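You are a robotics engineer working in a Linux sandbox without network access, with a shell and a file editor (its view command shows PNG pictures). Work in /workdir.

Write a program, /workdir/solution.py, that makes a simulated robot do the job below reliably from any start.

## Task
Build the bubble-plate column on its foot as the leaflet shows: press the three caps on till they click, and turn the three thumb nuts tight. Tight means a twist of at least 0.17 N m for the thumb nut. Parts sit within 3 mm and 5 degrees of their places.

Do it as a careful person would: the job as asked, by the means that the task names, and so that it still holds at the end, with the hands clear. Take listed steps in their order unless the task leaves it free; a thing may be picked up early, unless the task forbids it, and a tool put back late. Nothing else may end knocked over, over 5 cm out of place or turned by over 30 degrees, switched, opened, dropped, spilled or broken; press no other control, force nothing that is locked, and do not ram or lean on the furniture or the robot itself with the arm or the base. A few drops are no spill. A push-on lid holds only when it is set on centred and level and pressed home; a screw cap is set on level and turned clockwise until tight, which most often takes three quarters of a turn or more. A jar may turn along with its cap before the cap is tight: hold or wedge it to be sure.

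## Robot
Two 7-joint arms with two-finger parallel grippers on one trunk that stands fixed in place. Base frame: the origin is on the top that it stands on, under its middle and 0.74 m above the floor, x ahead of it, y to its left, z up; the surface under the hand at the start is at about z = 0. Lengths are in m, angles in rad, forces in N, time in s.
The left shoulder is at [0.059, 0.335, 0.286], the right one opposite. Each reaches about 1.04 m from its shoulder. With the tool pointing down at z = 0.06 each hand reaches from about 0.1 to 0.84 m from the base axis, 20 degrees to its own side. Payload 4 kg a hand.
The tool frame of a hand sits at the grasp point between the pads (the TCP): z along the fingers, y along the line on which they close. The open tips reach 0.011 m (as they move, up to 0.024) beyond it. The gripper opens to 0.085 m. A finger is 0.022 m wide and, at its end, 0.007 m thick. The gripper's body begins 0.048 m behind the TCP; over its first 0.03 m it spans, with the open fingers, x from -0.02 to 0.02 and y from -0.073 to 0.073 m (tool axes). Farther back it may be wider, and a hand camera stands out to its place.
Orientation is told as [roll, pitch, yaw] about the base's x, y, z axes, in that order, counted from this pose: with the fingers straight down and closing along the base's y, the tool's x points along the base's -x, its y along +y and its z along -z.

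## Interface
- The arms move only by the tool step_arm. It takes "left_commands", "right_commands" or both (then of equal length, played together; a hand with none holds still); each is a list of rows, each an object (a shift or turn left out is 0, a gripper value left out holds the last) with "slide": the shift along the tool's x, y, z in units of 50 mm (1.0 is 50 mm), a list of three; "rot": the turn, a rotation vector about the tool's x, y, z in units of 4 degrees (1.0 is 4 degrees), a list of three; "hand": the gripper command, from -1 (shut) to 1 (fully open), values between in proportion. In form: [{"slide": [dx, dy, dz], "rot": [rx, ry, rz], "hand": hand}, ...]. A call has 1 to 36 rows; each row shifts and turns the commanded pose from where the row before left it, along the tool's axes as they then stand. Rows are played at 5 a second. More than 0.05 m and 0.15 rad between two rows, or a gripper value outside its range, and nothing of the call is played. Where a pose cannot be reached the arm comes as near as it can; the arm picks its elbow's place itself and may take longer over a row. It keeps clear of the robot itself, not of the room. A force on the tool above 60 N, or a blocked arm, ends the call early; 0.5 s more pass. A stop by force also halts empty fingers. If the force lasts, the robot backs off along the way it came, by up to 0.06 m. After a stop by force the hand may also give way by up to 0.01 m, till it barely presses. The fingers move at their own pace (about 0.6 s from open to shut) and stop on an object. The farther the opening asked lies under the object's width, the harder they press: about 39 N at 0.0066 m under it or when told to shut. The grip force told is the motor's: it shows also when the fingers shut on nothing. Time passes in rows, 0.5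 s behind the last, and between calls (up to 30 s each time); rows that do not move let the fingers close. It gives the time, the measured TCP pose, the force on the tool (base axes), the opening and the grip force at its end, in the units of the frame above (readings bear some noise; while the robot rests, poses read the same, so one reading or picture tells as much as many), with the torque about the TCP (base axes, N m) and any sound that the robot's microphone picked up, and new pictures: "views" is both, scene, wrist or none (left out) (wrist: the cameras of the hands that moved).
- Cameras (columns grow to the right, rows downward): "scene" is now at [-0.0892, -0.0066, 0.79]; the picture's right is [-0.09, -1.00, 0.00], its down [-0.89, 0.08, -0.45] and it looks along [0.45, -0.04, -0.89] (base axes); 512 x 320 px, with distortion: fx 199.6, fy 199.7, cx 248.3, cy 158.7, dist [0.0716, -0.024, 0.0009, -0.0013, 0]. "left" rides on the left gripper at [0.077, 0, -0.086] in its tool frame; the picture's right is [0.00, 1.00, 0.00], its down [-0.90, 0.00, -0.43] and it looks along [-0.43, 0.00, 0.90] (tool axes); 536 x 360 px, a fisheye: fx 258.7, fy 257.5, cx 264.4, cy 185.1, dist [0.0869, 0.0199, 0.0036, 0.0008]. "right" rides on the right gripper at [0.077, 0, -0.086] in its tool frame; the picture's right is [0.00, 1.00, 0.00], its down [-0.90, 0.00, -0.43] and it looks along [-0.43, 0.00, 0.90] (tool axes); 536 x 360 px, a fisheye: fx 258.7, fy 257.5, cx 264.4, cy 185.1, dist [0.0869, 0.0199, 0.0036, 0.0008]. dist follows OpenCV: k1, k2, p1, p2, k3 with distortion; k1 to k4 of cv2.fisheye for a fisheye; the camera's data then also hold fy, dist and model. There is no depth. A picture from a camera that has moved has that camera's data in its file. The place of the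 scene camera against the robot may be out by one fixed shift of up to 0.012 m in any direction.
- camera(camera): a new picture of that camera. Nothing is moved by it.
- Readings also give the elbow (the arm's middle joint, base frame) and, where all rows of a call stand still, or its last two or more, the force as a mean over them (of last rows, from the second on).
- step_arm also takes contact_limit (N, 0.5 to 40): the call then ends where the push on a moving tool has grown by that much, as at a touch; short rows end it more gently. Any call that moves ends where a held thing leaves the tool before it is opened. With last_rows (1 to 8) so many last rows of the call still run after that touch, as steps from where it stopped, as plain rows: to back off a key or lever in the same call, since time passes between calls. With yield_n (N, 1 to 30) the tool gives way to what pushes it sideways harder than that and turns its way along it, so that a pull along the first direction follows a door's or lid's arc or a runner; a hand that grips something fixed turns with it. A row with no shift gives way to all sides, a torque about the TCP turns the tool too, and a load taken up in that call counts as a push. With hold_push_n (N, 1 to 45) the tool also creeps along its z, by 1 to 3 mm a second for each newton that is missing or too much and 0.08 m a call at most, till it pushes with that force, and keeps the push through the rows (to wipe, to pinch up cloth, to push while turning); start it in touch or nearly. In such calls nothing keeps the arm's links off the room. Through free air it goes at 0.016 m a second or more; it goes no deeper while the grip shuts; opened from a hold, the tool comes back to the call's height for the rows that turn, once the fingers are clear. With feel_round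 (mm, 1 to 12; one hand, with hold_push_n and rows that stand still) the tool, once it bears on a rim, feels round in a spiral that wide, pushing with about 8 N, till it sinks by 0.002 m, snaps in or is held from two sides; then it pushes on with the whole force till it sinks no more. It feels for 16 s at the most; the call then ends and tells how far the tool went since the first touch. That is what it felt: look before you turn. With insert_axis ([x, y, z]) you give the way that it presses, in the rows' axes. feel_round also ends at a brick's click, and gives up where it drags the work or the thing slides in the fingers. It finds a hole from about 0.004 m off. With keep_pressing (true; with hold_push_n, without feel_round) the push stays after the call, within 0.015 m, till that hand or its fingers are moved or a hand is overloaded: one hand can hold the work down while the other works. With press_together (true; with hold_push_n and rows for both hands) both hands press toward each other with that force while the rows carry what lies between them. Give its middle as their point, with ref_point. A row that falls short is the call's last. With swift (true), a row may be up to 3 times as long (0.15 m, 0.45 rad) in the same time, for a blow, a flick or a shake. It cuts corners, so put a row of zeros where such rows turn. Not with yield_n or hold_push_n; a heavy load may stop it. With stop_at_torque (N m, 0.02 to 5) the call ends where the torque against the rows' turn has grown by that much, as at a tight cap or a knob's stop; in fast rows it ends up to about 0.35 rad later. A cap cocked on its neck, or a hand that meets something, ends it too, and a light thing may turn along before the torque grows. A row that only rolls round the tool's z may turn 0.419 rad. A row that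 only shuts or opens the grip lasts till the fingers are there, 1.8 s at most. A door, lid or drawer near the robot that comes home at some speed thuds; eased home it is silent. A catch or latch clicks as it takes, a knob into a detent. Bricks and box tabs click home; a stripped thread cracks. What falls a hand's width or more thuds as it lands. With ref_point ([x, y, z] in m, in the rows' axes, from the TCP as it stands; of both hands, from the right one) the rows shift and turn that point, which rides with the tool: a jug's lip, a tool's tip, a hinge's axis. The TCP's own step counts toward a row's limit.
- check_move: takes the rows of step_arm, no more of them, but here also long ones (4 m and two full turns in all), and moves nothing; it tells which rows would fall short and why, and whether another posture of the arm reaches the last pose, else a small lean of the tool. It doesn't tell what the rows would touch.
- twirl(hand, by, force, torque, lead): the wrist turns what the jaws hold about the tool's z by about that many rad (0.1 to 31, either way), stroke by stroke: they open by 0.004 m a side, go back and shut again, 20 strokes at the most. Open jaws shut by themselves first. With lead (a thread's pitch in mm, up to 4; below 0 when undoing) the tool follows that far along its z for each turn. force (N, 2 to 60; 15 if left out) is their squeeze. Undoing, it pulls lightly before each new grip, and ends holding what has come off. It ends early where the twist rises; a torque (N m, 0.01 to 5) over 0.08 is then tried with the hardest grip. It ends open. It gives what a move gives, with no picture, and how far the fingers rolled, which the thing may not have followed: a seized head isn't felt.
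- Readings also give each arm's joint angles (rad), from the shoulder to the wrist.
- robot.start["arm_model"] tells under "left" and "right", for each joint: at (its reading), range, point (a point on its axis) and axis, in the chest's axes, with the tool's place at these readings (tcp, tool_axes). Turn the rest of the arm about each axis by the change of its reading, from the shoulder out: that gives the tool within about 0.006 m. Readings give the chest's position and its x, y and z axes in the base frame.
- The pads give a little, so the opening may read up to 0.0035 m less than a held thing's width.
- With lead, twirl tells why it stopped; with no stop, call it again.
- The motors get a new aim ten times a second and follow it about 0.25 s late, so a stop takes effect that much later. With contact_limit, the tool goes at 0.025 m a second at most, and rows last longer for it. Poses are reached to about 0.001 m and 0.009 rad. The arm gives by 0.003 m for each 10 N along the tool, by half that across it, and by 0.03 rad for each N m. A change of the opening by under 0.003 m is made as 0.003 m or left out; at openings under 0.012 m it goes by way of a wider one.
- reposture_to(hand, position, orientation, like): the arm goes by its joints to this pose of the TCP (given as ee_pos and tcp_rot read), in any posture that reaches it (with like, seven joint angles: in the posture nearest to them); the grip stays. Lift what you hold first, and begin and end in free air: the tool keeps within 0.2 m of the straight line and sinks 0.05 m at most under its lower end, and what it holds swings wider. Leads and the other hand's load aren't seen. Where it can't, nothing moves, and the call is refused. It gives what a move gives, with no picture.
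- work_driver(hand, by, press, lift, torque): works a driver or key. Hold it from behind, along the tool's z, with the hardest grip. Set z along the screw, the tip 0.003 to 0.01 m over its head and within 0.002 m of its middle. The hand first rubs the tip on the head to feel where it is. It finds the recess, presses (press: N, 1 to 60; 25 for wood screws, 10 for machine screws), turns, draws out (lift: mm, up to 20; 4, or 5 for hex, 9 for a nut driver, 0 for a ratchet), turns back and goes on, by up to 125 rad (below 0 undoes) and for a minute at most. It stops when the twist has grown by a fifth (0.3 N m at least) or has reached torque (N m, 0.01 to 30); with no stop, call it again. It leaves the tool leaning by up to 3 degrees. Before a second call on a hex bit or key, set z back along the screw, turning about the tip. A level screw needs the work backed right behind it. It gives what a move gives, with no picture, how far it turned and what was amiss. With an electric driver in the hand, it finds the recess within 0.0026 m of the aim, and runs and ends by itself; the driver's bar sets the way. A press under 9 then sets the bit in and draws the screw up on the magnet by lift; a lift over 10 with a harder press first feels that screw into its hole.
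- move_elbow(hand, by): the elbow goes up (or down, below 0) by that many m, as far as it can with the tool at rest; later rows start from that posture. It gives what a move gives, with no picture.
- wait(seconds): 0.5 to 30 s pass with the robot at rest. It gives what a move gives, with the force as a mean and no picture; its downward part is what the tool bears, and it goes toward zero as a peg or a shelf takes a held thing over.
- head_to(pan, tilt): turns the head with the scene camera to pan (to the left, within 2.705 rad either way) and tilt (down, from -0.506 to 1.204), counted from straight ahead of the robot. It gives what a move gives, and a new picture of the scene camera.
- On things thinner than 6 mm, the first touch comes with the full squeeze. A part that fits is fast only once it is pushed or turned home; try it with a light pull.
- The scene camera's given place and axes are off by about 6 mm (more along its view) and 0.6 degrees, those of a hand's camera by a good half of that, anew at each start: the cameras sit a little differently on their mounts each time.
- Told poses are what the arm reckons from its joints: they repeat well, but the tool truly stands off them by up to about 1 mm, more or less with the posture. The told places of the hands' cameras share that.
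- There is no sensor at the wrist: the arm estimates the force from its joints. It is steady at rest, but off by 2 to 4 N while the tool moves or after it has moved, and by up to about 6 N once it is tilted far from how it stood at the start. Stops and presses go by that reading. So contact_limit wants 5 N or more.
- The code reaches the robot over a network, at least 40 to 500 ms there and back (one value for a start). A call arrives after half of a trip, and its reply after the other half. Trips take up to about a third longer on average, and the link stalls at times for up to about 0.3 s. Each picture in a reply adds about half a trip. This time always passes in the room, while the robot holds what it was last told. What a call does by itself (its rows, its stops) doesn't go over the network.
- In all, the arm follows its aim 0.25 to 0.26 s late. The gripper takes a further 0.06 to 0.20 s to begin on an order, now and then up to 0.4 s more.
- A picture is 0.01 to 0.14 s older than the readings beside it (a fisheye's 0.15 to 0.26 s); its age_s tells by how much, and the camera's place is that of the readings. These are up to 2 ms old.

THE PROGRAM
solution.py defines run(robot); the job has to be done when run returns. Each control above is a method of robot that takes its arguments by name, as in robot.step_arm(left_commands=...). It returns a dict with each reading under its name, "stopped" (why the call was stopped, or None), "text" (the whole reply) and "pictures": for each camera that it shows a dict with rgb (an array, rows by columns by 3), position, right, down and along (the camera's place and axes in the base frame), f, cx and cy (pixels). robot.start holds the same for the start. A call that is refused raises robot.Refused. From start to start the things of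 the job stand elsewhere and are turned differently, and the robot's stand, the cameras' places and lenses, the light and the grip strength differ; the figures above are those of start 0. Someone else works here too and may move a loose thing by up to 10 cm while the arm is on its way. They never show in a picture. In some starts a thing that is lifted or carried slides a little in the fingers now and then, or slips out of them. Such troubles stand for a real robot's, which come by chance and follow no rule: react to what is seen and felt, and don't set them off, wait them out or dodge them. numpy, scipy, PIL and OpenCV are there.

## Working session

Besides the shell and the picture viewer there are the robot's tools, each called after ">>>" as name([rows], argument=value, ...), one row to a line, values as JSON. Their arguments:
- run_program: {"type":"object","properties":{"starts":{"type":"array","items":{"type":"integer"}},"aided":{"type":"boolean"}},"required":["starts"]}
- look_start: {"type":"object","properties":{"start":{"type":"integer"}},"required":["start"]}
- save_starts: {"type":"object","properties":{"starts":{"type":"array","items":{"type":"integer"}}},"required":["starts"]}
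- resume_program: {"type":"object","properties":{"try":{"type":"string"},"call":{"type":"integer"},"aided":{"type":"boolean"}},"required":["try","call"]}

Start 0 reads:
time_s: 0.0
left_ee_pos: [0.4207, 0.186, 0.3026]
left_tcp_rot: [0.0, 0.0, 0.0]
left_contact_force: [0.0, 0.0, 0.0]
left_moment: [0.0, 0.0, 0.0]
left_grip_width: 0.0853
left_grasp_force: 0.0
left_joint angles: [-0.161, 0.274, -0.696, 1.623, 0.18, 1.311, 2.576]
left_elbow: [0.1672, 0.3539, 0.6918]
right_ee_pos: [0.4476, -0.1059, 0.313]
right_tcp_rot: [0.0, 0.0, 0.0]
right_contact_force: [0.0, 0.0, 0.0]
right_moment: [0.0, 0.0, 0.0]
right_grip_width: 0.0853
right_grasp_force: 0.0
right_joint angles: [0.157, 0.391, -0.548, 1.412, 0.202, 1.396, 2.435]
right_elbow: [0.2159, -0.312, 0.676]
chest position: [0.0001, -0.0, 0.2861]
chest axes: [[1.0, -0.0002, 0.0], [0.0002, 1.0, 0.0], [0.0, 0.0, 1.0]]
head pan, tilt: [-0.093, 1.1]
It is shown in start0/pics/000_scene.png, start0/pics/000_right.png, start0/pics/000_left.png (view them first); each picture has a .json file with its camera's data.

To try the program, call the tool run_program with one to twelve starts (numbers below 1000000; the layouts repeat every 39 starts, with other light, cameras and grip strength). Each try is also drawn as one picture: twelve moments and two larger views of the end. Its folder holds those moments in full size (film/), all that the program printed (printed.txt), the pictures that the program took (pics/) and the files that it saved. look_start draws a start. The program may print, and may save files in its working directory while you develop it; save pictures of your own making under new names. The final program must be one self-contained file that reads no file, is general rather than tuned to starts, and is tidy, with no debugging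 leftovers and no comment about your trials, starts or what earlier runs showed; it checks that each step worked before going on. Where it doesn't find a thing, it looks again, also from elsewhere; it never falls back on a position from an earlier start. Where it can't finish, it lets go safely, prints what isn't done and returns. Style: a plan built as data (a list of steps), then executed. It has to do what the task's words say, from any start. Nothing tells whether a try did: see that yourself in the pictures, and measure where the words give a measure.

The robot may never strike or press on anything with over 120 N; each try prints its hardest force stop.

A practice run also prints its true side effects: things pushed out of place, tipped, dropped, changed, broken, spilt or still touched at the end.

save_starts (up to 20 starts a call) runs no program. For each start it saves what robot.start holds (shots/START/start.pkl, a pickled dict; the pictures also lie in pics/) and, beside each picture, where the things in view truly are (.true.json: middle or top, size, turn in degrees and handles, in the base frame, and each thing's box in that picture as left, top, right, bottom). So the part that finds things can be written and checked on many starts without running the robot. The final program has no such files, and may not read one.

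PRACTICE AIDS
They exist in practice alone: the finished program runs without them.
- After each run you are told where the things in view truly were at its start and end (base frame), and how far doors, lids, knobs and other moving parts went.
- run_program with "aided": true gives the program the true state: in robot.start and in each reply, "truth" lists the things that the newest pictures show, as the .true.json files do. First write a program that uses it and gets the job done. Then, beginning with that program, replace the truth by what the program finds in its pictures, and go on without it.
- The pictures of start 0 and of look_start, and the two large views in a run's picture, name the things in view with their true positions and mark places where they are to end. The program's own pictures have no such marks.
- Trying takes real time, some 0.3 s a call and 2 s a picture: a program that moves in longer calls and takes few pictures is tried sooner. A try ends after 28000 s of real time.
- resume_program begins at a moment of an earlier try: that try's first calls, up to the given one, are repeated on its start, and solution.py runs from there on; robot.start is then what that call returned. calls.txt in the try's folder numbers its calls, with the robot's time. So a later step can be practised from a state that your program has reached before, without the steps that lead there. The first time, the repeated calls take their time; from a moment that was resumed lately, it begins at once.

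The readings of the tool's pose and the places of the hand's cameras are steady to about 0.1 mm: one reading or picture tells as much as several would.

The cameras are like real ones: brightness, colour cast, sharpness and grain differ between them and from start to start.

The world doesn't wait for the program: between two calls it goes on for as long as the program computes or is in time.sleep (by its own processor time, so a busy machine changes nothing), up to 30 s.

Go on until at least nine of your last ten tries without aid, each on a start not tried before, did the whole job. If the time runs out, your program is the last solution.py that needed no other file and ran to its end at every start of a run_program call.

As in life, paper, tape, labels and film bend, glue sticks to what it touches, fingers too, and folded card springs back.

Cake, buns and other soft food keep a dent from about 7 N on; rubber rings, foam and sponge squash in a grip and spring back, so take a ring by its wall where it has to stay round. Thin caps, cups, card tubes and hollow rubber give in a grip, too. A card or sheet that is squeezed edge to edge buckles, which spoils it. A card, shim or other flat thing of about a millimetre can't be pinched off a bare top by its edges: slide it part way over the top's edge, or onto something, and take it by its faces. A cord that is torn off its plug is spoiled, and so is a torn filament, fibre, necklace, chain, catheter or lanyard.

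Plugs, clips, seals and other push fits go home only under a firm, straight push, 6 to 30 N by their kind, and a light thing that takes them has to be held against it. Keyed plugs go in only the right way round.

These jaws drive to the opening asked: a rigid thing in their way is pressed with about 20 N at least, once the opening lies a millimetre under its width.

```bash
cd /workdir; ls -laR . | head -100; cat start0/pics/*.json
```

```text
.:
total 16
drwxr-xr-x  4 agent agent 4096 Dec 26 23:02 .
drwxr-xr-x 22 root  root  4096 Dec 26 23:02 ..
drwxr-xr-x  2 agent agent 4096 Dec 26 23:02 pics
drwxr-xr-x  3 agent agent 4096 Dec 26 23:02 start0

./pics:
total 8
drwxr-xr-x 2 agent agent 4096 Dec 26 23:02 .
drwxr-xr-x 4 agent agent 4096 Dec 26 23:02 ..

./start0:
total 12
drwxr-xr-x 3 agent agent 4096 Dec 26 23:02 .
drwxr-xr-x 4 agent agent 4096 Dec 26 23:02 ..
drwxr-xr-x 2 agent agent 4096 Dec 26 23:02 pics

./start0/pics:
total 836
drwxr-xr-x 2 agent agent   4096 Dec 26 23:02 .
drwxr-xr-x 3 agent agent   4096 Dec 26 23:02 ..
-rw-r--r-- 1 agent agent    269 Jan  1  1970 000_left.json
-rw-r--r-- 1 agent agent 285794 Jan  1  1970 000_left.png
-rw-r--r-- 1 agent agent    272 Jan  1  1970 000_right.json
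-rw-r--r-- 1 agent agent 288470 Jan  1  1970 000_right.png
-rw-r--r-- 1 agent agent    275 Jan  1  1970 000_scene.json
-rw-r--r-- 1 agent agent 255331 Jan  1  1970 000_scene.png
{"position": [0.3443, 0.1853, 0.3884], "right": [0.0005, 1.0, 0.0008], "down": [0.9022, -0.0009, 0.4315], "along": [0.4315, 0.0005, -0.9022], "f": 258.7, "cx": 264.4, "cy": 185.1, "fy": 257.5, "dist": [0.0869, 0.0199, 0.0036, 0.0008], "model": "fisheye", "age_s": 0.21}{"position": [0.3703, -0.1061, 0.3983], "right": [0.0008, 1.0, 0.0001], "down": [0.9025, -0.0007, 0.4307], "along": [0.4307, -0.0003, -0.9025], "f": 258.7, "cx": 264.4, "cy": 185.1, "fy": 257.5, "dist": [0.0869, 0.0199, 0.0036, 0.0008], "model": "fisheye", "age_s": 0.216}{"position": [-0.0892, -0.0066, 0.79], "right": [-0.092, -0.9958, 0.0], "down": [-0.8875, 0.082, -0.4534], "along": [0.4514, -0.0417, -0.8913], "f": 199.6, "cx": 248.3, "cy": 158.7, "fy": 199.7, "dist": [0.0716, -0.024, 0.0009, -0.0013, 0], "model": "radial", "age_s": 0.036}
```

View /workdir/start0/pics/000_scene.png

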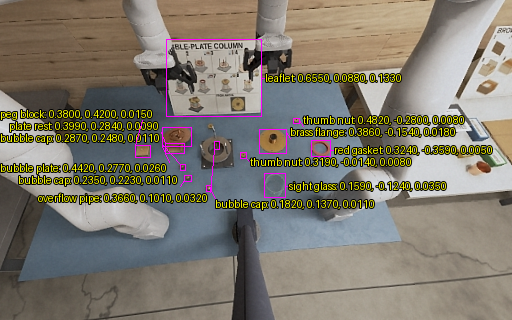

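View /workdir/start0/pics/000_right.png

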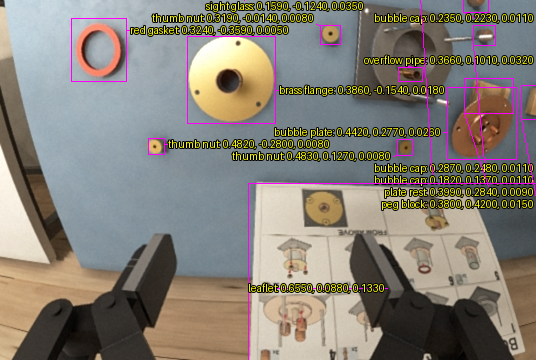

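View /workdir/start0/pics/000_left.png

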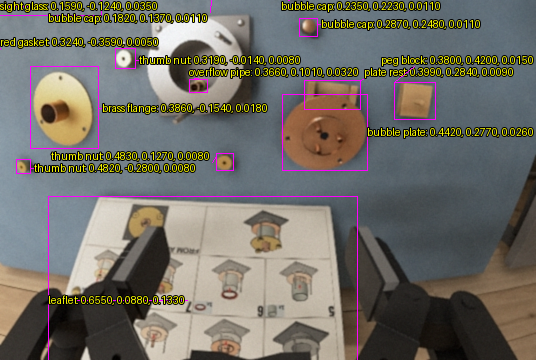

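>>> save_starts(starts=[0,1,2,3,4,5,6,7,8,9,10,11,12,13,14,15,16,17,18,19])

```text
shots/0: start.pkl, pics/000_scene.true.json, pics/000_right.true.json, pics/000_left.true.json
shots/1: start.pkl, pics/000_scene.true.json, pics/000_right.true.json, pics/000_left.true.json
shots/2: start.pkl, pics/000_scene.true.json, pics/000_right.true.json, pics/000_left.true.json
shots/3: start.pkl, pics/000_scene.true.json, pics/000_right.true.json, pics/000_left.true.json
shots/4: start.pkl, pics/000_scene.true.json, pics/000_right.true.json, pics/000_left.true.json
shots/5: start.pkl, pics/000_scene.true.json, pics/000_right.true.json, pics/000_left.true.json
shots/6: start.pkl, pics/000_scene.true.json, pics/000_right.true.json, pics/000_left.true.json
shots/7: start.pkl, pics/000_scene.true.json, pics/000_right.true.json, pics/000_left.true.json
shots/8: start.pkl, pics/000_scene.true.json, pics/000_right.true.json, pics/000_left.true.json
shots/9: start.pkl, pics/000_scene.true.json, pics/000_right.true.json, pics/000_left.true.json
shots/10: start.pkl, pics/000_scene.true.json, pics/000_right.true.json, pics/000_left.true.json
shots/11: start.pkl, pics/000_scene.true.json, pics/000_right.true.json, pics/000_left.true.json
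shots/12: start.pkl, pics/000_scene.true.json, pics/000_right.true.json, pics/000_left.true.json
shots/13: start.pkl, pics/000_scene.true.json, pics/000_right.true.json, pics/000_left.true.json
shots/14: start.pkl, pics/000_scene.true.json, pics/000_right.true.json, pics/000_left.true.json
shots/15: start.pkl, pics/000_scene.true.json, pics/000_right.true.json, pics/000_left.true.json
shots/16: start.pkl, pics/000_scene.true.json, pics/000_right.true.json, pics/000_left.true.json
shots/17: start.pkl, pics/000_scene.true.json, pics/000_right.true.json, pics/000_left.true.json
shots/18: start.pkl, pics/000_scene.true.json, pics/000_right.true.json, pics/000_left.true.json
shots/19: start.pkl, pics/000_scene.true.json, pics/000_right.true.json, pics/000_left.true.json
```

>>> look_start(start=1)

```text
time_s: 0.0
left_ee_pos: [0.4173, 0.1932, 0.3657]
left_tcp_rot: [0.0, 0.0, 0.0]
left_contact_force: [0.0, 0.0, 0.0]
left_moment: [0.0, 0.0, 0.0]
left_grip_width: 0.0853
left_grasp_force: 0.1
left_joint angles: [-0.072, 0.204, -0.545, 1.473, 0.105, 1.494, 2.669]
left_elbow: [0.1408, 0.342, 0.699]
right_ee_pos: [0.3654, -0.0915, 0.3919]
right_tcp_rot: [0.0, 0.0, -0.002]
right_contact_force: [0.0, 0.0, 0.0]
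right_moment: [0.0, 0.0, 0.0]
right_grip_width: 0.0853
right_grasp_force: 0.0
right_joint angles: [0.588, 0.178, -0.091, 1.389, 0.017, 1.574, 2.463]
right_elbow: [0.1239, -0.2938, 0.6998]
chest position: [0.0001, 0.0001, 0.2857]
chest axes: [[1.0, -0.0004, 0.0], [0.0004, 1.0, 0.0], [0.0, 0.0, 1.0]]
head pan, tilt: [0.143, 1.047]
pictures: runs/002_start1/pics/000_scene.png, runs/002_start1/pics/000_right.png, runs/002_start1/pics/000_left.png
```

```bash
cd /workdir; ls -R shots/0 runs; cat shots/0/pics/000_scene.true.json; echo; python3 -c "
import pickle
d=pickle.load(open('shots/0/start.pkl','rb'))
for k,v in d.items():
    if k=='pictures':
        for c,p in v.items():
            print(c,{a:(b if a!='rgb' else b.shape) for a,b in p.items()})
    else: print(k,v)
"; nproc; free -g; python3 -V; pip list 2>/dev/null
```

```text
runs:
002_start1

runs/002_start1:
pics

runs/002_start1/pics:
000_left.json
000_left.png
000_right.json
000_right.png
000_scene.json
000_scene.png

shots/0:
pics
start.pkl

shots/0/pics:
000_left.json
000_left.png
000_left.true.json
000_right.json
000_right.png
000_right.true.json
000_scene.json
000_scene.png
000_scene.true.json
{"time_s": 0.0, "things": [{"name": "bubble plate", "centre": [0.442, 0.277, 0.026], "size": [0.126, 0.126, 0.018], "yaw": -55.0, "tilt": 15, "foot_top_z": [-0.007, 0.058], "box": [162, 127, 191, 146]}, {"name": "overflow pipe", "centre": [0.366, 0.101, 0.032], "size": [0.016, 0.017, 0.048], "yaw": 92.0, "tilt": 0, "foot_top_z": [0.008, 0.056], "box": [214, 141, 219, 149]}, {"name": "sight glass", "centre": [0.159, -0.124, 0.035], "size": [0.075, 0.075, 0.07], "yaw": -43.0, "tilt": 0, "foot_top_z": [0.0, 0.07], "box": [264, 173, 285, 197]}, {"name": "red gasket", "centre": [0.324, -0.359, 0.005], "size": [0.079, 0.079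, 0.01], "yaw": 56.0, "tilt": 0, "foot_top_z": [0.0, 0.01], "box": [311, 140, 330, 156]}, {"name": "brass flange", "centre": [0.386, -0.154, 0.018], "size": [0.126, 0.126, 0.036], "yaw": 77.0, "tilt": 0, "foot_top_z": [0.0, 0.036], "box": [259, 129, 286, 153]}, {"name": "bubble cap", "centre": [0.235, 0.223, 0.011], "size": [0.02, 0.02, 0.022], "yaw": -178.0, "tilt": 0, "foot_top_z": [0.0, 0.022], "box": [184, 175, 191, 181]}, {"name": "bubble cap", "centre": [0.287, 0.248, 0.011], "size": [0.02, 0.02, 0.022], "yaw": -148.0, "tilt": 0, "foot_top_z": [0.0, 0.022], "box": [180, 164, 185, 170]}, {"name": "bubble cap", "centre": [0.182, 0.137, 0.011], "size": [0.02, 0.02, 0.022], "yaw": -54.0, "tilt": 0, "foot_top_z": [0.0, 0.022], "box": [206, 185, 211, 191]}, {"name": "thumb nut", "centre": [0.482, -0.28, 0.008], "size": [0.024, 0.024, 0.016], "yaw": -176.0, "tilt": 0, "foot_top_z": [0.0, 0.016], "box": [293, 118, 299, 123]}, {"name": "thumb nut", "centre": [0.319, -0.014, 0.008], "size": [0.024, 0.024, 0.016], "yaw": -54.0, "tilt": 0, "foot_top_z": [0.0, 0.016], "box": [240, 152, 246, 158]}, {"name": "thumb nut", "centre": [0.483, 0.127, 0.008], "size": [0.024, 0.024, 0.016], "yaw": 132.0, "tilt": 0, "foot_top_z": [0.0, 0.016]}, {"name": "plate rest", "centre": [0.399, 0.284, 0.009], "size": [0.072, 0.072, 0.018], "yaw": -94.0, "tilt": 0, "foot_top_z": [0.0, 0.018], "box": [165, 143, 184, 153]}, {"name": "leaflet", "centre": [0.655, 0.088, 0.133], "size": [0.42, 0.193, 0.265], "yaw": -92.0, "tilt": 0, "foot_top_z": [0.0, 0.265], "box": [166, 39, 261, 116]}, {"name": "peg block", "centre": [0.38, 0.42, 0.015], "size": [0.05, 0.05, 0.03], "yaw": -90.0, "tilt": 0, "foot_top_z": [0.0, 0.03], "box": [135, 145, 150, 157]}]}
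stopped None
text time_s: 0.0
left_ee_pos: [0.4207, 0.186, 0.3026]
left_tcp_rot: [0.0, 0.0, 0.0]
left_contact_force: [0.0, 0.0, 0.0]
left_moment: [0.0, 0.0, 0.0]
left_grip_width: 0.0853
left_grasp_force: 0.0
left_joint angles: [-0.161, 0.274, -0.696, 1.623, 0.18, 1.311, 2.576]
left_elbow: [0.1672, 0.3539, 0.6918]
right_ee_pos: [0.4476, -0.1059, 0.313]
right_tcp_rot: [0.0, 0.0, 0.0]
right_contact_force: [0.0, 0.0, 0.0]
right_moment: [0.0, 0.0, 0.0]
right_grip_width: 0.0853
right_grasp_force: 0.0
right_joint angles: [0.157, 0.391, -0.548, 1.412, 0.202, 1.396, 2.435]
right_elbow: [0.2159, -0.312, 0.676]
chest position: [0.0001, -0.0, 0.2861]
chest axes: [[1.0, -0.0002, 0.0], [0.0002, 1.0, 0.0], [0.0, 0.0, 1.0]]
head pan, tilt: [-0.093, 1.1]
time_s 0.0
left_ee_pos [0.4207, 0.186, 0.3026]
left_tcp_rot [0.0, 0.0, 0.0]
left_contact_force [0.0, 0.0, 0.0]
left_moment [0.0, 0.0, 0.0]
left_grip_width 0.0853
left_grasp_force 0.0
left_joint angles [-0.161, 0.274, -0.696, 1.623, 0.18, 1.311, 2.576]
left_elbow [0.1672, 0.3539, 0.6918]
right_ee_pos [0.4476, -0.1059, 0.313]
right_tcp_rot [0.0, 0.0, 0.0]
right_contact_force [0.0, 0.0, 0.0]
right_moment [0.0, 0.0, 0.0]
right_grip_width 0.0853
right_grasp_force 0.0
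right_joint angles [0.157, 0.391, -0.548, 1.412, 0.202, 1.396, 2.435]
right_elbow [0.2159, -0.312, 0.676]
chest position [0.0001, -0.0, 0.2861]
chest axes [[1.0, -0.0002, 0.0], [0.0002, 1.0, 0.0], [0.0, 0.0, 1.0]]
head pan, tilt [-0.093, 1.1]
scene {'position': array([-0.0892, -0.0066,  0.79  ]), 'right': array([-0.092 , -0.9958,  0.    ]), 'down': array([-0.8875,  0.082 , -0.4534]), 'along': array([ 0.4514, -0.0417, -0.8913]), 'f': 199.6, 'cx': 248.3, 'cy': 158.7, 'fy': 199.7, 'dist': array([ 0.0716, -0.024 ,  0.0009, -0.0013,  0.    ]), 'model': 'radial', 'age_s': 0.036, 'rgb': (320, 512, 3)}
right {'position': array([ 0.3703, -0.1061,  0.3983]), 'right': array([8.e-04, 1.e+00, 1.e-04]), 'down': array([ 9.025e-01, -7.000e-04,  4.307e-01]), 'along': array([ 4.307e-01, -3.000e-04, -9.025e-01]), 'f': 258.7, 'cx': 264.4, 'cy': 185.1, 'fy': 257.5, 'dist': array([0.0869, 0.0199, 0.0036, 0.0008]), 'model': 'fisheye', 'age_s': 0.216, 'rgb': (360, 536, 3)}
left {'position': array([0.3443, 0.1853, 0.3884]), 'right': array([5.e-04, 1.e+00, 8.e-04]), 'down': array([ 9.022e-01, -9.000e-04,  4.315e-01]), 'along': array([ 4.315e-01,  5.000e-04, -9.022e-01]), 'f': 258.7, 'cx': 264.4, 'cy': 185.1, 'fy': 257.5, 'dist': array([0.0869, 0.0199, 0.0036, 0.0008]), 'model': 'fisheye', 'age_s': 0.21, 'rgb': (360, 536, 3)}
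arm_model {'left': {'at': [-0.16022, 0.27367, -0.69639, 1.62368, 0.18064, 1.30987, 2.5768], 'range': [[-3.05433, 3.05433], [-2.19911, 2.19911], [-3.05433, 3.05433], [0.03491, 2.53073], [-3.05433, 3.05433], [-2.04204, 2.04204], [-3.05433, 3.05433]], 'point': [[0.06, 0.33, -0.1283], [0.0591, 0.3353, 0.0], [0.1143, 0.3507, 0.2026], [0.1673, 0.3543, 0.4062], [0.3343, 0.241, 0.3536], [0.4206, 0.1861, 0.3263], [0.4206, 0.186, 0.1588]], 'axis': [[0.0, 0.0, -1.0], [-0.1595, 0.9872, 0.0], [0.2668, 0.0431, 0.9628], [0.4874, 0.8558, -0.1734], [0.8161, -0.5171, -0.258], [0.5352, 0.8447, 0.0002], [0.0001, 0.0002, -1.0]], 'slides': [False, False, False, False, False, False, False], 'tcp': [0.4206, 0.186, 0.0168], 'tool_axes': [[-1.0, -0.0001, -0.0001], [-0.0001, 1.0, 0.0002], [0.0001, 0.0002, -1.0]]}, 'right': {'at': [0.15725, 0.3906, -0.54716, 1.41197, 0.20281, 1.39574, 2.43526], 'range': [[-3.05433, 3.05433], [-2.19911, 2.19911], [-3.05433, 3.05433], [0.03491, 2.53073], [-3.05433, 3.05433], [-2.04204, 2.04204], [-3.05433, 3.05433]], 'point': [[0.06, -0.33, -0.1283], [0.0608, -0.3353, 0.0], [0.141, -0.3291, 0.1946], [0.2162, -0.3116, 0.3904], [0.3684, -0.1735, 0.3552], [0.4477, -0.1057, 0.3367], [0.4475, -0.1057, 0.1692]], 'axis': [[0.0, 0.0, 1.0], [-0.1567, 0.9877, 0.0], [-0.376, -0.0596, -0.9247], [-0.6089, 0.7681, 0.1981], [-0.7491, -0.639, 0.1749], [-0.649, 0.7608, -0.0002], [0.0004, 0.0006, 1.0]], 'slides': [False, False, False, False, False, False, False], 'tcp': [0.4474, -0.1058, 0.0272], 'tool_axes': [[-1.0, 0.0001, 0.0004], [0.0001, 1.0, -0.0006], [-0.0004, -0.0006, -1.0]]}}
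2
               total        used        free      shared  buff/cache   available
Mem:               3           0           3           0           0           3
Swap:              0           0           0
Python 3.13.15
```

View /workdir/runs/002_start1/pics/000_scene.png

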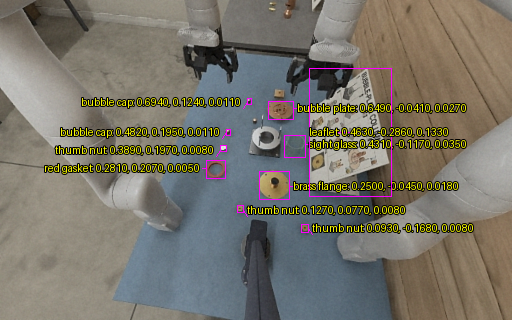

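>>> save_starts(starts=[20,21,22,23,24,25,26,27,28,29,30,31,32,33,34,35,36,37,38])

```text
shots/20: start.pkl, pics/000_scene.true.json, pics/000_right.true.json, pics/000_left.true.json
shots/21: start.pkl, pics/000_scene.true.json, pics/000_right.true.json, pics/000_left.true.json
shots/22: start.pkl, pics/000_scene.true.json, pics/000_right.true.json, pics/000_left.true.json
shots/23: start.pkl, pics/000_scene.true.json, pics/000_right.true.json, pics/000_left.true.json
shots/24: start.pkl, pics/000_scene.true.json, pics/000_right.true.json, pics/000_left.true.json
shots/25: start.pkl, pics/000_scene.true.json, pics/000_right.true.json, pics/000_left.true.json
shots/26: start.pkl, pics/000_scene.true.json, pics/000_right.true.json, pics/000_left.true.json
shots/27: start.pkl, pics/000_scene.true.json, pics/000_right.true.json, pics/000_left.true.json
shots/28: start.pkl, pics/000_scene.true.json, pics/000_right.true.json, pics/000_left.true.json
shots/29: start.pkl, pics/000_scene.true.json, pics/000_right.true.json, pics/000_left.true.json
shots/30: start.pkl, pics/000_scene.true.json, pics/000_right.true.json, pics/000_left.true.json
shots/31: start.pkl, pics/000_scene.true.json, pics/000_right.true.json, pics/000_left.true.json
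shots/32: start.pkl, pics/000_scene.true.json, pics/000_right.true.json, pics/000_left.true.json
shots/33: start.pkl, pics/000_scene.true.json, pics/000_right.true.json, pics/000_left.true.json
shots/34: start.pkl, pics/000_scene.true.json, pics/000_right.true.json, pics/000_left.true.json
shots/35: start.pkl, pics/000_scene.true.json, pics/000_right.true.json, pics/000_left.true.json
shots/36: start.pkl, pics/000_scene.true.json, pics/000_right.true.json, pics/000_left.true.json
shots/37: start.pkl, pics/000_scene.true.json, pics/000_right.true.json, pics/000_left.true.json
shots/38: start.pkl, pics/000_scene.true.json, pics/000_right.true.json, pics/000_left.true.json
```

```bash
cd /workdir; mkdir -p tools v; cat > tools/tab.py <<'E'
import json,glob,pickle,numpy as np
def things(s):
    T=[]
    for c in ('scene','left','right'):
        for t in json.load(open(f'/workdir/shots/{s}/pics/000_{c}.true.json'))['things']:
            if not any(u['name']==t['name'] and np.allclose(u['centre'],t['centre'],atol=2e-3) for u in T): T.append(t)
    return T
if __name__=='__main__':
  for s in range(20):
    print('---',s)
    for t in sorted(things(s),key=lambda t:t['name']):
        print('  ',t['name'],t['centre'],t['size'],t['yaw'],t['tilt'],t['foot_top_z'], {k:v for k,v in t.items() if k not in ('name','centre','size','yaw','tilt','foot_top_z','box')} or '')
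E
python3 tools/tab.py | head -120
```

```text
--- 0
   brass flange [0.386, -0.154, 0.018] [0.126, 0.126, 0.036] 77.0 0 [0.0, 0.036] 
   bubble cap [0.235, 0.223, 0.011] [0.02, 0.02, 0.022] -178.0 0 [0.0, 0.022] 
   bubble cap [0.287, 0.248, 0.011] [0.02, 0.02, 0.022] -148.0 0 [0.0, 0.022] 
   bubble cap [0.182, 0.137, 0.011] [0.02, 0.02, 0.022] -54.0 0 [0.0, 0.022] 
   bubble plate [0.442, 0.277, 0.026] [0.126, 0.126, 0.018] -55.0 15 [-0.007, 0.058] 
   leaflet [0.655, 0.088, 0.133] [0.42, 0.193, 0.265] -92.0 0 [0.0, 0.265] 
   overflow pipe [0.366, 0.101, 0.032] [0.016, 0.017, 0.048] 92.0 0 [0.008, 0.056] 
   peg block [0.38, 0.42, 0.015] [0.05, 0.05, 0.03] -90.0 0 [0.0, 0.03] 
   plate rest [0.399, 0.284, 0.009] [0.072, 0.072, 0.018] -94.0 0 [0.0, 0.018] 
   red gasket [0.324, -0.359, 0.005] [0.079, 0.079, 0.01] 56.0 0 [0.0, 0.01] 
   sight glass [0.159, -0.124, 0.035] [0.075, 0.075, 0.07] -43.0 0 [0.0, 0.07] 
   thumb nut [0.482, -0.28, 0.008] [0.024, 0.024, 0.016] -176.0 0 [0.0, 0.016] 
   thumb nut [0.319, -0.014, 0.008] [0.024, 0.024, 0.016] -54.0 0 [0.0, 0.016] 
   thumb nut [0.483, 0.127, 0.008] [0.024, 0.024, 0.016] 132.0 0 [0.0, 0.016] 
--- 1
   brass flange [0.25, -0.045, 0.018] [0.126, 0.126, 0.036] -46.0 0 [0.0, 0.036] 
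   bubble cap [0.566, 0.075, 0.011] [0.02, 0.02, 0.022] -140.0 0 [0.0, 0.022] 
   bubble cap [0.482, 0.195, 0.011] [0.02, 0.02, 0.022] 159.0 0 [0.0, 0.022] 
   bubble cap [0.694, 0.124, 0.011] [0.02, 0.02, 0.022] -31.0 0 [0.0, 0.022] 
   bubble plate [0.649, -0.041, 0.027] [0.126, 0.126, 0.018] -16.0 0 [0.018, 0.037] 
   leaflet [0.463, -0.286, 0.133] [0.42, 0.193, 0.265] -179.0 0 [0.0, 0.265] 
   overflow pipe [0.835, -0.095, 0.024] [0.016, 0.017, 0.048] -101.0 0 [0.0, 0.048] 
   red gasket [0.281, 0.207, 0.005] [0.079, 0.079, 0.01] -134.0 0 [0.0, 0.01] 
   sight glass [0.431, -0.117, 0.035] [0.075, 0.075, 0.07] 78.0 0 [0.0, 0.07] 
   thumb nut [0.389, 0.197, 0.008] [0.024, 0.024, 0.016] -108.0 0 [0.0, 0.016] 
   thumb nut [0.093, -0.168, 0.008] [0.024, 0.024, 0.016] -64.0 0 [0.0, 0.016] 
   thumb nut [0.127, 0.077, 0.008] [0.024, 0.024, 0.016] -119.0 0 [0.0, 0.016] 
--- 2
   brass flange [0.412, -0.2, 0.018] [0.126, 0.126, 0.036] -10.0 0 [0.0, 0.036] 
   bubble cap [0.241, 0.338, 0.011] [0.02, 0.02, 0.022] -107.0 0 [0.0, 0.022] 
   bubble cap [0.334, -0.097, 0.011] [0.02, 0.02, 0.022] -86.0 0 [0.0, 0.022] 
   bubble cap [0.207, 0.065, 0.011] [0.02, 0.02, 0.022] -142.0 0 [0.0, 0.022] 
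   bubble plate [0.445, 0.156, 0.027] [0.126, 0.126, 0.018] 5.0 0 [0.018, 0.037] 
   leaflet [0.643, 0.003, 0.133] [0.42, 0.193, 0.265] -89.0 0 [0.0, 0.265] 
   overflow pipe [0.435, 0.372, 0.024] [0.016, 0.017, 0.048] -86.0 0 [0.0, 0.048] 
   peg block [0.38, 0.32, 0.015] [0.05, 0.05, 0.03] -90.0 0 [0.0, 0.03] 
   plate rest [0.455, 0.17, 0.009] [0.072, 0.072, 0.018] -91.0 0 [0.0, 0.018] 
   red gasket [0.251, -0.34, 0.005] [0.079, 0.079, 0.01] -154.0 0 [0.0, 0.01] 
   sight glass [0.28, -0.183, 0.035] [0.075, 0.075, 0.07] 1.0 0 [0.0, 0.07] 
   thumb nut [0.446, -0.079, 0.008] [0.024, 0.024, 0.016] -97.0 0 [0.0, 0.016] 
   thumb nut [0.235, -0.088, 0.008] [0.024, 0.024, 0.016] 94.0 0 [0.0, 0.016] 
   thumb nut [0.101, -0.12, 0.008] [0.024, 0.024, 0.016] -106.0 0 [0.0, 0.016] 
--- 3
   brass flange [0.427, -0.047, 0.018] [0.126, 0.126, 0.036] -19.0 0 [0.0, 0.036] 
   bubble cap [0.434, 0.386, 0.011] [0.02, 0.02, 0.022] 147.0 0 [0.0, 0.022] 
   bubble cap [0.242, 0.258, 0.011] [0.02, 0.02, 0.022] 170.0 0 [0.0, 0.022] 
   bubble cap [0.165, 0.364, 0.011] [0.02, 0.02, 0.022] 19.0 0 [0.0, 0.022] 
   bubble plate [0.398, 0.258, 0.021] [0.126, 0.126, 0.018] -44.0 11 [-0.001, 0.044] 
   leaflet [0.651, 0.011, 0.133] [0.42, 0.193, 0.265] -89.0 0 [0.0, 0.265] 
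   overflow pipe [0.491, 0.128, 0.024] [0.016, 0.017, 0.048] 173.0 0 [0.0, 0.048] 
   peg block [0.38, 0.42, 0.015] [0.05, 0.05, 0.03] -90.0 0 [0.0, 0.03] 
   plate rest [0.465, 0.292, 0.009] [0.072, 0.072, 0.018] -126.0 0 [0.0, 0.018] 
   red gasket [0.171, -0.076, 0.005] [0.079, 0.079, 0.01] 2.0 0 [0.0, 0.01] 
   sight glass [0.209, 0.064, 0.035] [0.075, 0.075, 0.07] -63.0 0 [0.0, 0.07] 
   thumb nut [0.373, -0.197, 0.008] [0.024, 0.024, 0.016] -11.0 0 [0.0, 0.016] 
   thumb nut [0.124, -0.243, 0.008] [0.024, 0.024, 0.016] 25.0 0 [0.0, 0.016] 
   thumb nut [0.459, 0.067, 0.008] [0.024, 0.024, 0.016] -122.0 0 [0.0, 0.016] 
--- 4
   brass flange [0.111, -0.178, 0.018] [0.126, 0.126, 0.036] 158.0 0 [0.0, 0.036] 
   bubble cap [0.314, 0.254, 0.011] [0.02, 0.02, 0.022] 27.0 0 [0.0, 0.022] 
   bubble cap [0.424, 0.105, 0.011] [0.02, 0.02, 0.022] -83.0 0 [0.0, 0.022] 
   bubble cap [0.113, 0.195, 0.011] [0.02, 0.02, 0.022] -121.0 0 [0.0, 0.022] 
   bubble plate [0.296, 0.026, 0.014] [0.126, 0.126, 0.018] -106.0 4 [-0.001, 0.028] 
   leaflet [0.573, 0.021, 0.133] [0.42, 0.193, 0.265] -93.0 0 [0.0, 0.265] 
   overflow pipe [0.279, 0.525, 0.024] [0.016, 0.017, 0.048] -72.0 0 [0.0, 0.048] 
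   plate rest [0.35, 0.33, 0.009] [0.072, 0.072, 0.018] -90.0 0 [0.0, 0.018] 
   red gasket [0.335, -0.239, 0.005] [0.079, 0.079, 0.01] 30.0 0 [0.0, 0.01] 
   sight glass [0.115, 0.093, 0.035] [0.075, 0.075, 0.07] 104.0 0 [0.0, 0.07] 
   thumb nut [0.406, 0.018, 0.008] [0.024, 0.024, 0.016] 53.0 0 [0.0, 0.016] 
   thumb nut [0.296, -0.114, 0.008] [0.024, 0.024, 0.016] -89.0 0 [0.0, 0.016] 
   thumb nut [0.36, -0.084, 0.008] [0.024, 0.024, 0.016] -93.0 0 [0.0, 0.016] 
--- 5
   brass flange [0.409, -0.024, 0.018] [0.126, 0.126, 0.036] 171.0 0 [0.0, 0.036] 
   bubble cap [0.41, 0.098, 0.011] [0.02, 0.02, 0.022] 20.0 0 [0.0, 0.022] 
   bubble cap [0.153, 0.36, 0.011] [0.02, 0.02, 0.022] -172.0 0 [0.0, 0.022] 
   bubble cap [0.428, 0.402, 0.011] [0.02, 0.02, 0.022] 9.0 0 [0.0, 0.022] 
   bubble plate [0.372, 0.246, 0.023] [0.126, 0.126, 0.018] -170.0 13 [-0.004, 0.049] 
   leaflet [0.595, 0.12, 0.133] [0.42, 0.193, 0.265] -89.0 0 [0.0, 0.265] 
   overflow pipe [0.298, 0.085, 0.032] [0.016, 0.017, 0.048] 9.0 0 [0.008, 0.056] 
   peg block [0.33, 0.42, 0.015] [0.05, 0.05, 0.03] -90.0 0 [0.0, 0.03] 
   plate rest [0.314, 0.246, 0.009] [0.072, 0.072, 0.018] -101.0 0 [0.0, 0.018] 
   red gasket [0.125, -0.162, 0.005] [0.079, 0.079, 0.01] 112.0 0 [0.0, 0.01] 
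   sight glass [0.484, -0.181, 0.035] [0.075, 0.075, 0.07] 147.0 0 [0.0, 0.07] 
   thumb nut [0.228, -0.018, 0.008] [0.024, 0.024, 0.016] -162.0 0 [0.0, 0.016] 
   thumb nut [0.16, -0.051, 0.008] [0.024, 0.024, 0.016] -164.0 0 [0.0, 0.016] 
   thumb nut [0.337, -0.214, 0.008] [0.024, 0.024, 0.016] 73.0 0 [0.0, 0.016] 
--- 6
   brass flange [0.395, -0.02, 0.018] [0.126, 0.126, 0.036] -101.0 0 [0.0, 0.036] 
   bubble cap [0.169, 0.223, 0.011] [0.02, 0.02, 0.022] 75.0 0 [0.0, 0.022] 
   bubble cap [0.249, 0.274, 0.011] [0.02, 0.02, 0.022] -124.0 0 [0.0, 0.022] 
   bubble cap [0.247, 0.575, 0.011] [0.02, 0.02, 0.022] 37.0 0 [0.0, 0.022] 
   bubble plate [0.414, 0.333, 0.027] [0.126, 0.126, 0.018] 173.0 0 [0.018, 0.037] 
   leaflet [0.637, 0.239, 0.133] [0.42, 0.193, 0.265] -92.0 0 [0.0, 0.265] 
   overflow pipe [0.169, 0.362, 0.024] [0.016, 0.017, 0.048] -179.0 0 [0.0, 0.048] 
   peg block [0.38, 0.47, 0.015] [0.05, 0.05, 0.03] -90.0 0 [0.0, 0.03] 
   plate rest [0.383, 0.331, 0.009] [0.072, 0.072, 0.018] -109.0 0 [0.0, 0.018] 
   red gasket [0.241, -0.107, 0.005] [0.079, 0.079, 0.01] 147.0 0 [0.0, 0.01] 
   sight glass [0.16, 0.125, 0.035] [0.075, 0.075, 0.07] 156.0 0 [0.0, 0.07] 
   thumb nut [0.268, 0.019, 0.008] [0.024, 0.024, 0.016] 72.0 0 [0.0, 0.016] 
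   thumb nut [0.202, -0.265, 0.008] [0.024, 0.024, 0.016] -61.0 0 [0.0, 0.016] 
   thumb nut [0.089, -0.098, 0.008] [0.024, 0.024, 0.016] 147.0 0 [0.0, 0.016] 
--- 7
   brass flange [0.309, -0.082, 0.018] [0.126, 0.126, 0.036] 53.0 0 [0.0, 0.036] 
   bubble cap [0.151, 0.453, 0.011] [0.02, 0.02, 0.022] -31.0 0 [0.0, 0.022] 
   bubble cap [0.217, 0.423, 0.011] [0.02, 0.02, 0.022] 165.0 0 [0.0, 0.022] 
   bubble cap [0.206, 0.201, 0.011] [0.02, 0.02, 0.022] 20.0 0 [0.0, 0.022] 
   bubble plate [0.453, 0.22, 0.021] [0.126, 0.126, 0.018] 81.0 11 [-0.005, 0.047] 
   leaflet [0.66, 0.024, 0.133] [0.42, 0.193, 0.265] -89.0 0 [0.0, 0.265] 
   overflow pipe [0.349, 0.104, 0.032] [0.016, 0.017, 0.048] 114.0 0 [0.008, 0.056] 
   plate rest [0.391, 0.275, 0.009] [0.072, 0.072, 0.018] -85.0 0 [0.0, 0.018] 
   red gasket [0.187, -0.246, 0.005] [0.079, 0.079, 0.01] 72.0 0 [0.0, 0.01] 
   sight glass [0.147, 0.104, 0.035] [0.075, 0.075, 0.07] 74.0 0 [0.0, 0.07] 
   thumb nut [0.509, -0.236, 0.008] [0.024, 0.024, 0.016] 2.0 0 [0.0, 0.016] 
   thumb nut [0.174, -0.07, 0.008] [0.024, 0.024, 0.016] 179.0 0 [0.0, 0.016] 
   thumb nut [0.321, -0.359, 0.008] [0.024, 0.024, 0.016] -82.0 0 [0.0, 0.016] 
--- 8
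   brass flange [0.405, -0.176, 0.018] [0.126, 0.126, 0.036] 121.0 0 [0.0, 0.036] 
   bubble cap [0.479, 0.401, 0.011] [0.02, 0.02, 0.022] 23.0 0 [0.0, 0.022] 
   bubble cap [0.15, 0.053, 0.011] [0.02, 0.02, 0.022] 132.0 0 [0.0, 0.022] 
```

```bash
cd /workdir; cat > tools/mont.py <<'E'
import pickle,numpy as np,cv2,sys
def load(s): return pickle.load(open(f'/workdir/shots/{s}/start.pkl','rb'))
for k in range(0,39,6):
    ims=[]
    for s in range(k,min(k+6,39)):
        d=load(s); im=d['pictures']['scene']['rgb'][:,:,::-1].copy()
        im=cv2.resize(im,None,fx=1.5,fy=1.5,interpolation=cv2.INTER_CUBIC)
        cv2.putText(im,str(s),(5,25),0,0.9,(0,255,255),2); ims.append(im)
    while len(ims)<6: ims.append(ims[0]*0)
    cv2.imwrite(f'/workdir/v/m{k}.png',np.vstack([np.hstack(ims[i:i+2]) for i in (0,2,4)]))
E
python3 tools/mont.py; python3 - <<'E'
import sys; sys.path.insert(0,'/workdir/tools')
from tab import things
for s in range(39):
    T=things(s); o=[]
    for n in ('bubble plate','plate rest','overflow pipe','peg block','leaflet'):
        t=[t for t in T if t['name']==n]
        o.append(n.split()[-1]+' '+(str(t[0]['centre'])+' y%d t%d'%(t[0]['yaw'],t[0]['tilt']) if t else '-'))
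    print(s,' | '.join(o), [ (t['name'],t['tilt']) for t in T if t['tilt']>0 and t['name']!='bubble plate'], sorted(set(t['name'] for t in T)-{'brass flange','bubble cap','bubble plate','leaflet','overflow pipe','peg block','plate rest','red gasket','sight glass','thumb nut'}))
E
```

```text
0 plate [0.442, 0.277, 0.026] y-55 t15 | rest [0.399, 0.284, 0.009] y-94 t0 | pipe [0.366, 0.101, 0.032] y92 t0 | block [0.38, 0.42, 0.015] y-90 t0 | leaflet [0.655, 0.088, 0.133] y-92 t0 [] []
1 plate [0.649, -0.041, 0.027] y-16 t0 | rest - | pipe [0.835, -0.095, 0.024] y-101 t0 | block - | leaflet [0.463, -0.286, 0.133] y-179 t0 [] []
2 plate [0.445, 0.156, 0.027] y5 t0 | rest [0.455, 0.17, 0.009] y-91 t0 | pipe [0.435, 0.372, 0.024] y-86 t0 | block [0.38, 0.32, 0.015] y-90 t0 | leaflet [0.643, 0.003, 0.133] y-89 t0 [] []
3 plate [0.398, 0.258, 0.021] y-44 t11 | rest [0.465, 0.292, 0.009] y-126 t0 | pipe [0.491, 0.128, 0.024] y173 t0 | block [0.38, 0.42, 0.015] y-90 t0 | leaflet [0.651, 0.011, 0.133] y-89 t0 [] []
4 plate [0.296, 0.026, 0.014] y-106 t4 | rest [0.35, 0.33, 0.009] y-90 t0 | pipe [0.279, 0.525, 0.024] y-72 t0 | block - | leaflet [0.573, 0.021, 0.133] y-93 t0 [] []
5 plate [0.372, 0.246, 0.023] y-170 t13 | rest [0.314, 0.246, 0.009] y-101 t0 | pipe [0.298, 0.085, 0.032] y9 t0 | block [0.33, 0.42, 0.015] y-90 t0 | leaflet [0.595, 0.12, 0.133] y-89 t0 [] []
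6 plate [0.414, 0.333, 0.027] y173 t0 | rest [0.383, 0.331, 0.009] y-109 t0 | pipe [0.169, 0.362, 0.024] y-179 t0 | block [0.38, 0.47, 0.015] y-90 t0 | leaflet [0.637, 0.239, 0.133] y-92 t0 [] []
7 plate [0.453, 0.22, 0.021] y81 t11 | rest [0.391, 0.275, 0.009] y-85 t0 | pipe [0.349, 0.104, 0.032] y114 t0 | block - | leaflet [0.66, 0.024, 0.133] y-89 t0 [] []
8 plate [0.34, 0.185, 0.023] y-130 t13 | rest [0.301, 0.224, 0.009] y-58 t0 | pipe [0.298, 0.385, 0.024] y96 t0 | block [0.38, 0.32, 0.015] y-90 t0 | leaflet [0.631, -0.024, 0.133] y-97 t0 [] []
9 plate [0.227, 0.104, 0.014] y-167 t4 | rest [0.41, 0.309, 0.009] y-118 t0 | pipe [0.394, 0.326, 0.03] y113 t0 | block [0.38, 0.42, 0.015] y-90 t0 | leaflet [0.651, 0.072, 0.133] y-93 t0 [] []
10 plate [0.374, 0.22, 0.023] y-18 t10 | rest [0.313, 0.234, 0.009] y-87 t0 | pipe [0.381, 0.518, 0.024] y-15 t0 | block - | leaflet [0.623, 0.148, 0.133] y-80 t0 [] []
11 plate [0.454, 0.251, 0.024] y5 t14 | rest [0.431, 0.312, 0.009] y-110 t0 | pipe [0.278, 0.224, 0.008] y177 t94 | block [0.38, 0.42, 0.015] y-90 t0 | leaflet [0.66, 0.169, 0.133] y-90 t0 [('overflow pipe', 94)] []
12 plate [0.215, 0.06, 0.014] y110 t4 | rest [0.4, 0.23, 0.009] y-90 t0 | pipe [0.445, 0.432, 0.024] y-14 t0 | block [0.38, 0.37, 0.015] y-90 t0 | leaflet [0.637, 0.122, 0.133] y-94 t0 [] []
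13 plate [0.36, 0.304, 0.027] y-63 t0 | rest [0.36, 0.304, 0.009] y-78 t0 | pipe [0.195, 0.262, 0.024] y2 t0 | block [0.38, 0.47, 0.015] y-90 t0 | leaflet [0.66, 0.105, 0.133] y-91 t0 [] []
14 plate [0.393, 0.194, 0.026] y94 t16 | rest [0.41, 0.153, 0.009] y-87 t0 | pipe [0.385, 0.412, 0.024] y-102 t0 | block [0.38, 0.32, 0.015] y-90 t0 | leaflet [0.639, -0.007, 0.133] y-92 t0 [] []
15 plate [0.327, 0.141, 0.027] y-89 t0 | rest [0.296, 0.135, 0.009] y-81 t0 | pipe [0.229, 0.051, 0.024] y104 t0 | block [0.38, 0.32, 0.015] y-90 t0 | leaflet [0.657, -0.005, 0.133] y-88 t0 [] []
16 plate [0.209, 0.453, 0.009] y69 t0 | rest [0.4, 0.33, 0.009] y-90 t0 | pipe [0.238, 0.167, 0.024] y-55 t0 | block - | leaflet [0.636, 0.192, 0.133] y-98 t0 [] []
17 plate [0.464, 0.292, 0.027] y-2 t0 | rest [0.436, 0.288, 0.009] y-91 t0 | pipe [0.475, 0.159, 0.024] y120 t0 | block [0.38, 0.42, 0.015] y-90 t0 | leaflet [0.655, 0.07, 0.133] y-91 t0 [] []
18 plate [0.431, 0.159, 0.025] y-122 t14 | rest [0.403, 0.202, 0.009] y-78 t0 | pipe [0.475, 0.322, 0.024] y-122 t0 | block [0.38, 0.32, 0.015] y-90 t0 | leaflet [0.636, -0.007, 0.133] y-91 t0 [] []
19 plate [0.464, 0.176, 0.027] y4 t0 | rest [0.43, 0.19, 0.009] y-94 t0 | pipe [0.175, 0.164, 0.024] y-33 t0 | block [0.38, 0.32, 0.015] y-90 t0 | leaflet [0.652, -0.007, 0.133] y-92 t0 [] []
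20 plate [0.395, 0.281, 0.027] y87 t0 | rest [0.385, 0.31, 0.009] y-106 t0 | pipe [0.247, 0.193, 0.024] y142 t0 | block [0.38, 0.42, 0.015] y-90 t0 | leaflet [0.657, 0.071, 0.133] y-89 t0 [] []
21 plate [0.306, 0.054, 0.024] y87 t13 | rest [0.259, 0.108, 0.009] y-87 t0 | pipe [0.374, 0.243, 0.024] y175 t0 | block - | leaflet [0.526, 0.002, 0.133] y-92 t0 [] []
22 plate [0.251, 0.227, 0.025] y56 t9 | rest [0.302, 0.24, 0.009] y-61 t0 | pipe [0.387, 0.402, 0.024] y-144 t0 | block [0.33, 0.42, 0.015] y-90 t0 | leaflet [0.606, 0.106, 0.133] y-90 t0 [] []
23 plate [0.309, 0.231, 0.025] y175 t15 | rest [0.263, 0.27, 0.009] y-86 t0 | pipe [0.169, 0.198, 0.024] y53 t0 | block [0.33, 0.42, 0.015] y-90 t0 | leaflet [0.616, 0.188, 0.133] y-91 t0 [] []
24 plate [0.31, 0.297, 0.027] y-17 t0 | rest [0.322, 0.271, 0.009] y-106 t0 | pipe [0.418, 0.182, 0.024] y48 t0 | block [0.38, 0.42, 0.015] y-90 t0 | leaflet [0.597, -0.005, 0.133] y-92 t0 [] []
25 plate [0.359, 0.15, 0.027] y-73 t0 | rest [0.359, 0.15, 0.009] y-88 t0 | pipe [0.244, 0.279, 0.024] y130 t0 | block [0.38, 0.32, 0.015] y-90 t0 | leaflet [0.663, 0.0, 0.133] y-90 t0 [] []
26 plate [0.38, 0.185, 0.023] y89 t13 | rest [0.324, 0.204, 0.009] y-87 t0 | pipe [0.341, 0.334, 0.024] y20 t0 | block - | leaflet [0.648, -0.007, 0.133] y-91 t0 [] []
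27 plate [0.412, 0.124, 0.023] y-64 t13 | rest [0.358, 0.152, 0.009] y-88 t0 | pipe [0.44, 0.277, 0.024] y-124 t0 | block [0.38, 0.27, 0.015] y-90 t0 | leaflet [0.649, -0.072, 0.133] y-86 t0 [] []
28 plate [0.363, 0.255, 0.027] y-82 t0 | rest [0.363, 0.255, 0.009] y-97 t0 | pipe [0.515, 0.223, 0.024] y-96 t0 | block [0.38, 0.42, 0.015] y-90 t0 | leaflet [0.655, 0.056, 0.133] y-88 t0 [] []
29 plate [0.382, 0.249, 0.027] y-130 t0 | rest [0.388, 0.281, 0.009] y-56 t0 | pipe [0.463, 0.415, 0.024] y42 t0 | block [0.49, 0.385, 0.015] y-73 t0 | leaflet [0.622, 0.062, 0.133] y-101 t0 [] []
30 plate [0.426, 0.127, 0.009] y0 t0 | rest [0.35, 0.23, 0.009] y-90 t0 | pipe [0.163, 0.18, 0.024] y24 t0 | block - | leaflet [0.606, 0.072, 0.133] y-90 t0 [] []
31 plate [0.451, 0.135, 0.024] y28 t14 | rest [0.4, 0.142, 0.009] y-101 t0 | pipe [0.438, -0.009, 0.024] y-72 t0 | block [0.38, 0.27, 0.015] y-90 t0 | leaflet [0.657, -0.058, 0.133] y-88 t0 [] []
32 plate [0.453, 0.141, 0.024] y104 t14 | rest [0.404, 0.154, 0.009] y-101 t0 | pipe [0.227, 0.212, 0.024] y-133 t0 | block [0.38, 0.32, 0.015] y-90 t0 | leaflet [0.652, -0.019, 0.133] y-92 t0 [] []
33 plate [0.197, 0.303, 0.009] y90 t0 | rest [0.35, 0.23, 0.009] y-90 t0 | pipe [0.429, 0.366, 0.024] y130 t0 | block [0.33, 0.37, 0.015] y-90 t0 | leaflet [0.597, 0.117, 0.133] y-91 t0 [] []
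34 plate [0.372, 0.139, 0.027] y-169 t0 | rest [0.342, 0.149, 0.009] y-103 t0 | pipe [0.179, 0.194, 0.024] y116 t0 | block [0.38, 0.27, 0.015] y-90 t0 | leaflet [0.656, 0.016, 0.133] y-88 t0 [] []
35 plate [0.297, 0.29, 0.027] y161 t0 | rest [0.301, 0.321, 0.009] y-89 t0 | pipe [0.142, 0.391, 0.024] y-74 t0 | block [0.23, 0.47, 0.015] y-90 t0 | leaflet [0.504, 0.207, 0.133] y-91 t0 [] []
36 plate [0.331, 0.084, 0.026] y-80 t16 | rest [0.352, 0.128, 0.009] y-70 t0 | pipe [0.28, 0.239, 0.024] y115 t0 | block [0.33, 0.27, 0.015] y-90 t0 | leaflet [0.589, -0.038, 0.133] y-91 t0 [] []
37 plate [0.393, 0.257, 0.021] y-5 t11 | rest [0.424, 0.328, 0.009] y-88 t0 | pipe [0.437, 0.41, 0.024] y118 t0 | block [0.38, 0.42, 0.015] y-90 t0 | leaflet [0.646, 0.096, 0.133] y-88 t0 [] []
38 plate [0.177, 0.09, 0.014] y-135 t4 | rest [0.35, 0.28, 0.009] y-90 t0 | pipe [0.403, 0.332, 0.024] y29 t0 | block - | leaflet [0.599, 0.113, 0.133] y-89 t0 [] []
```

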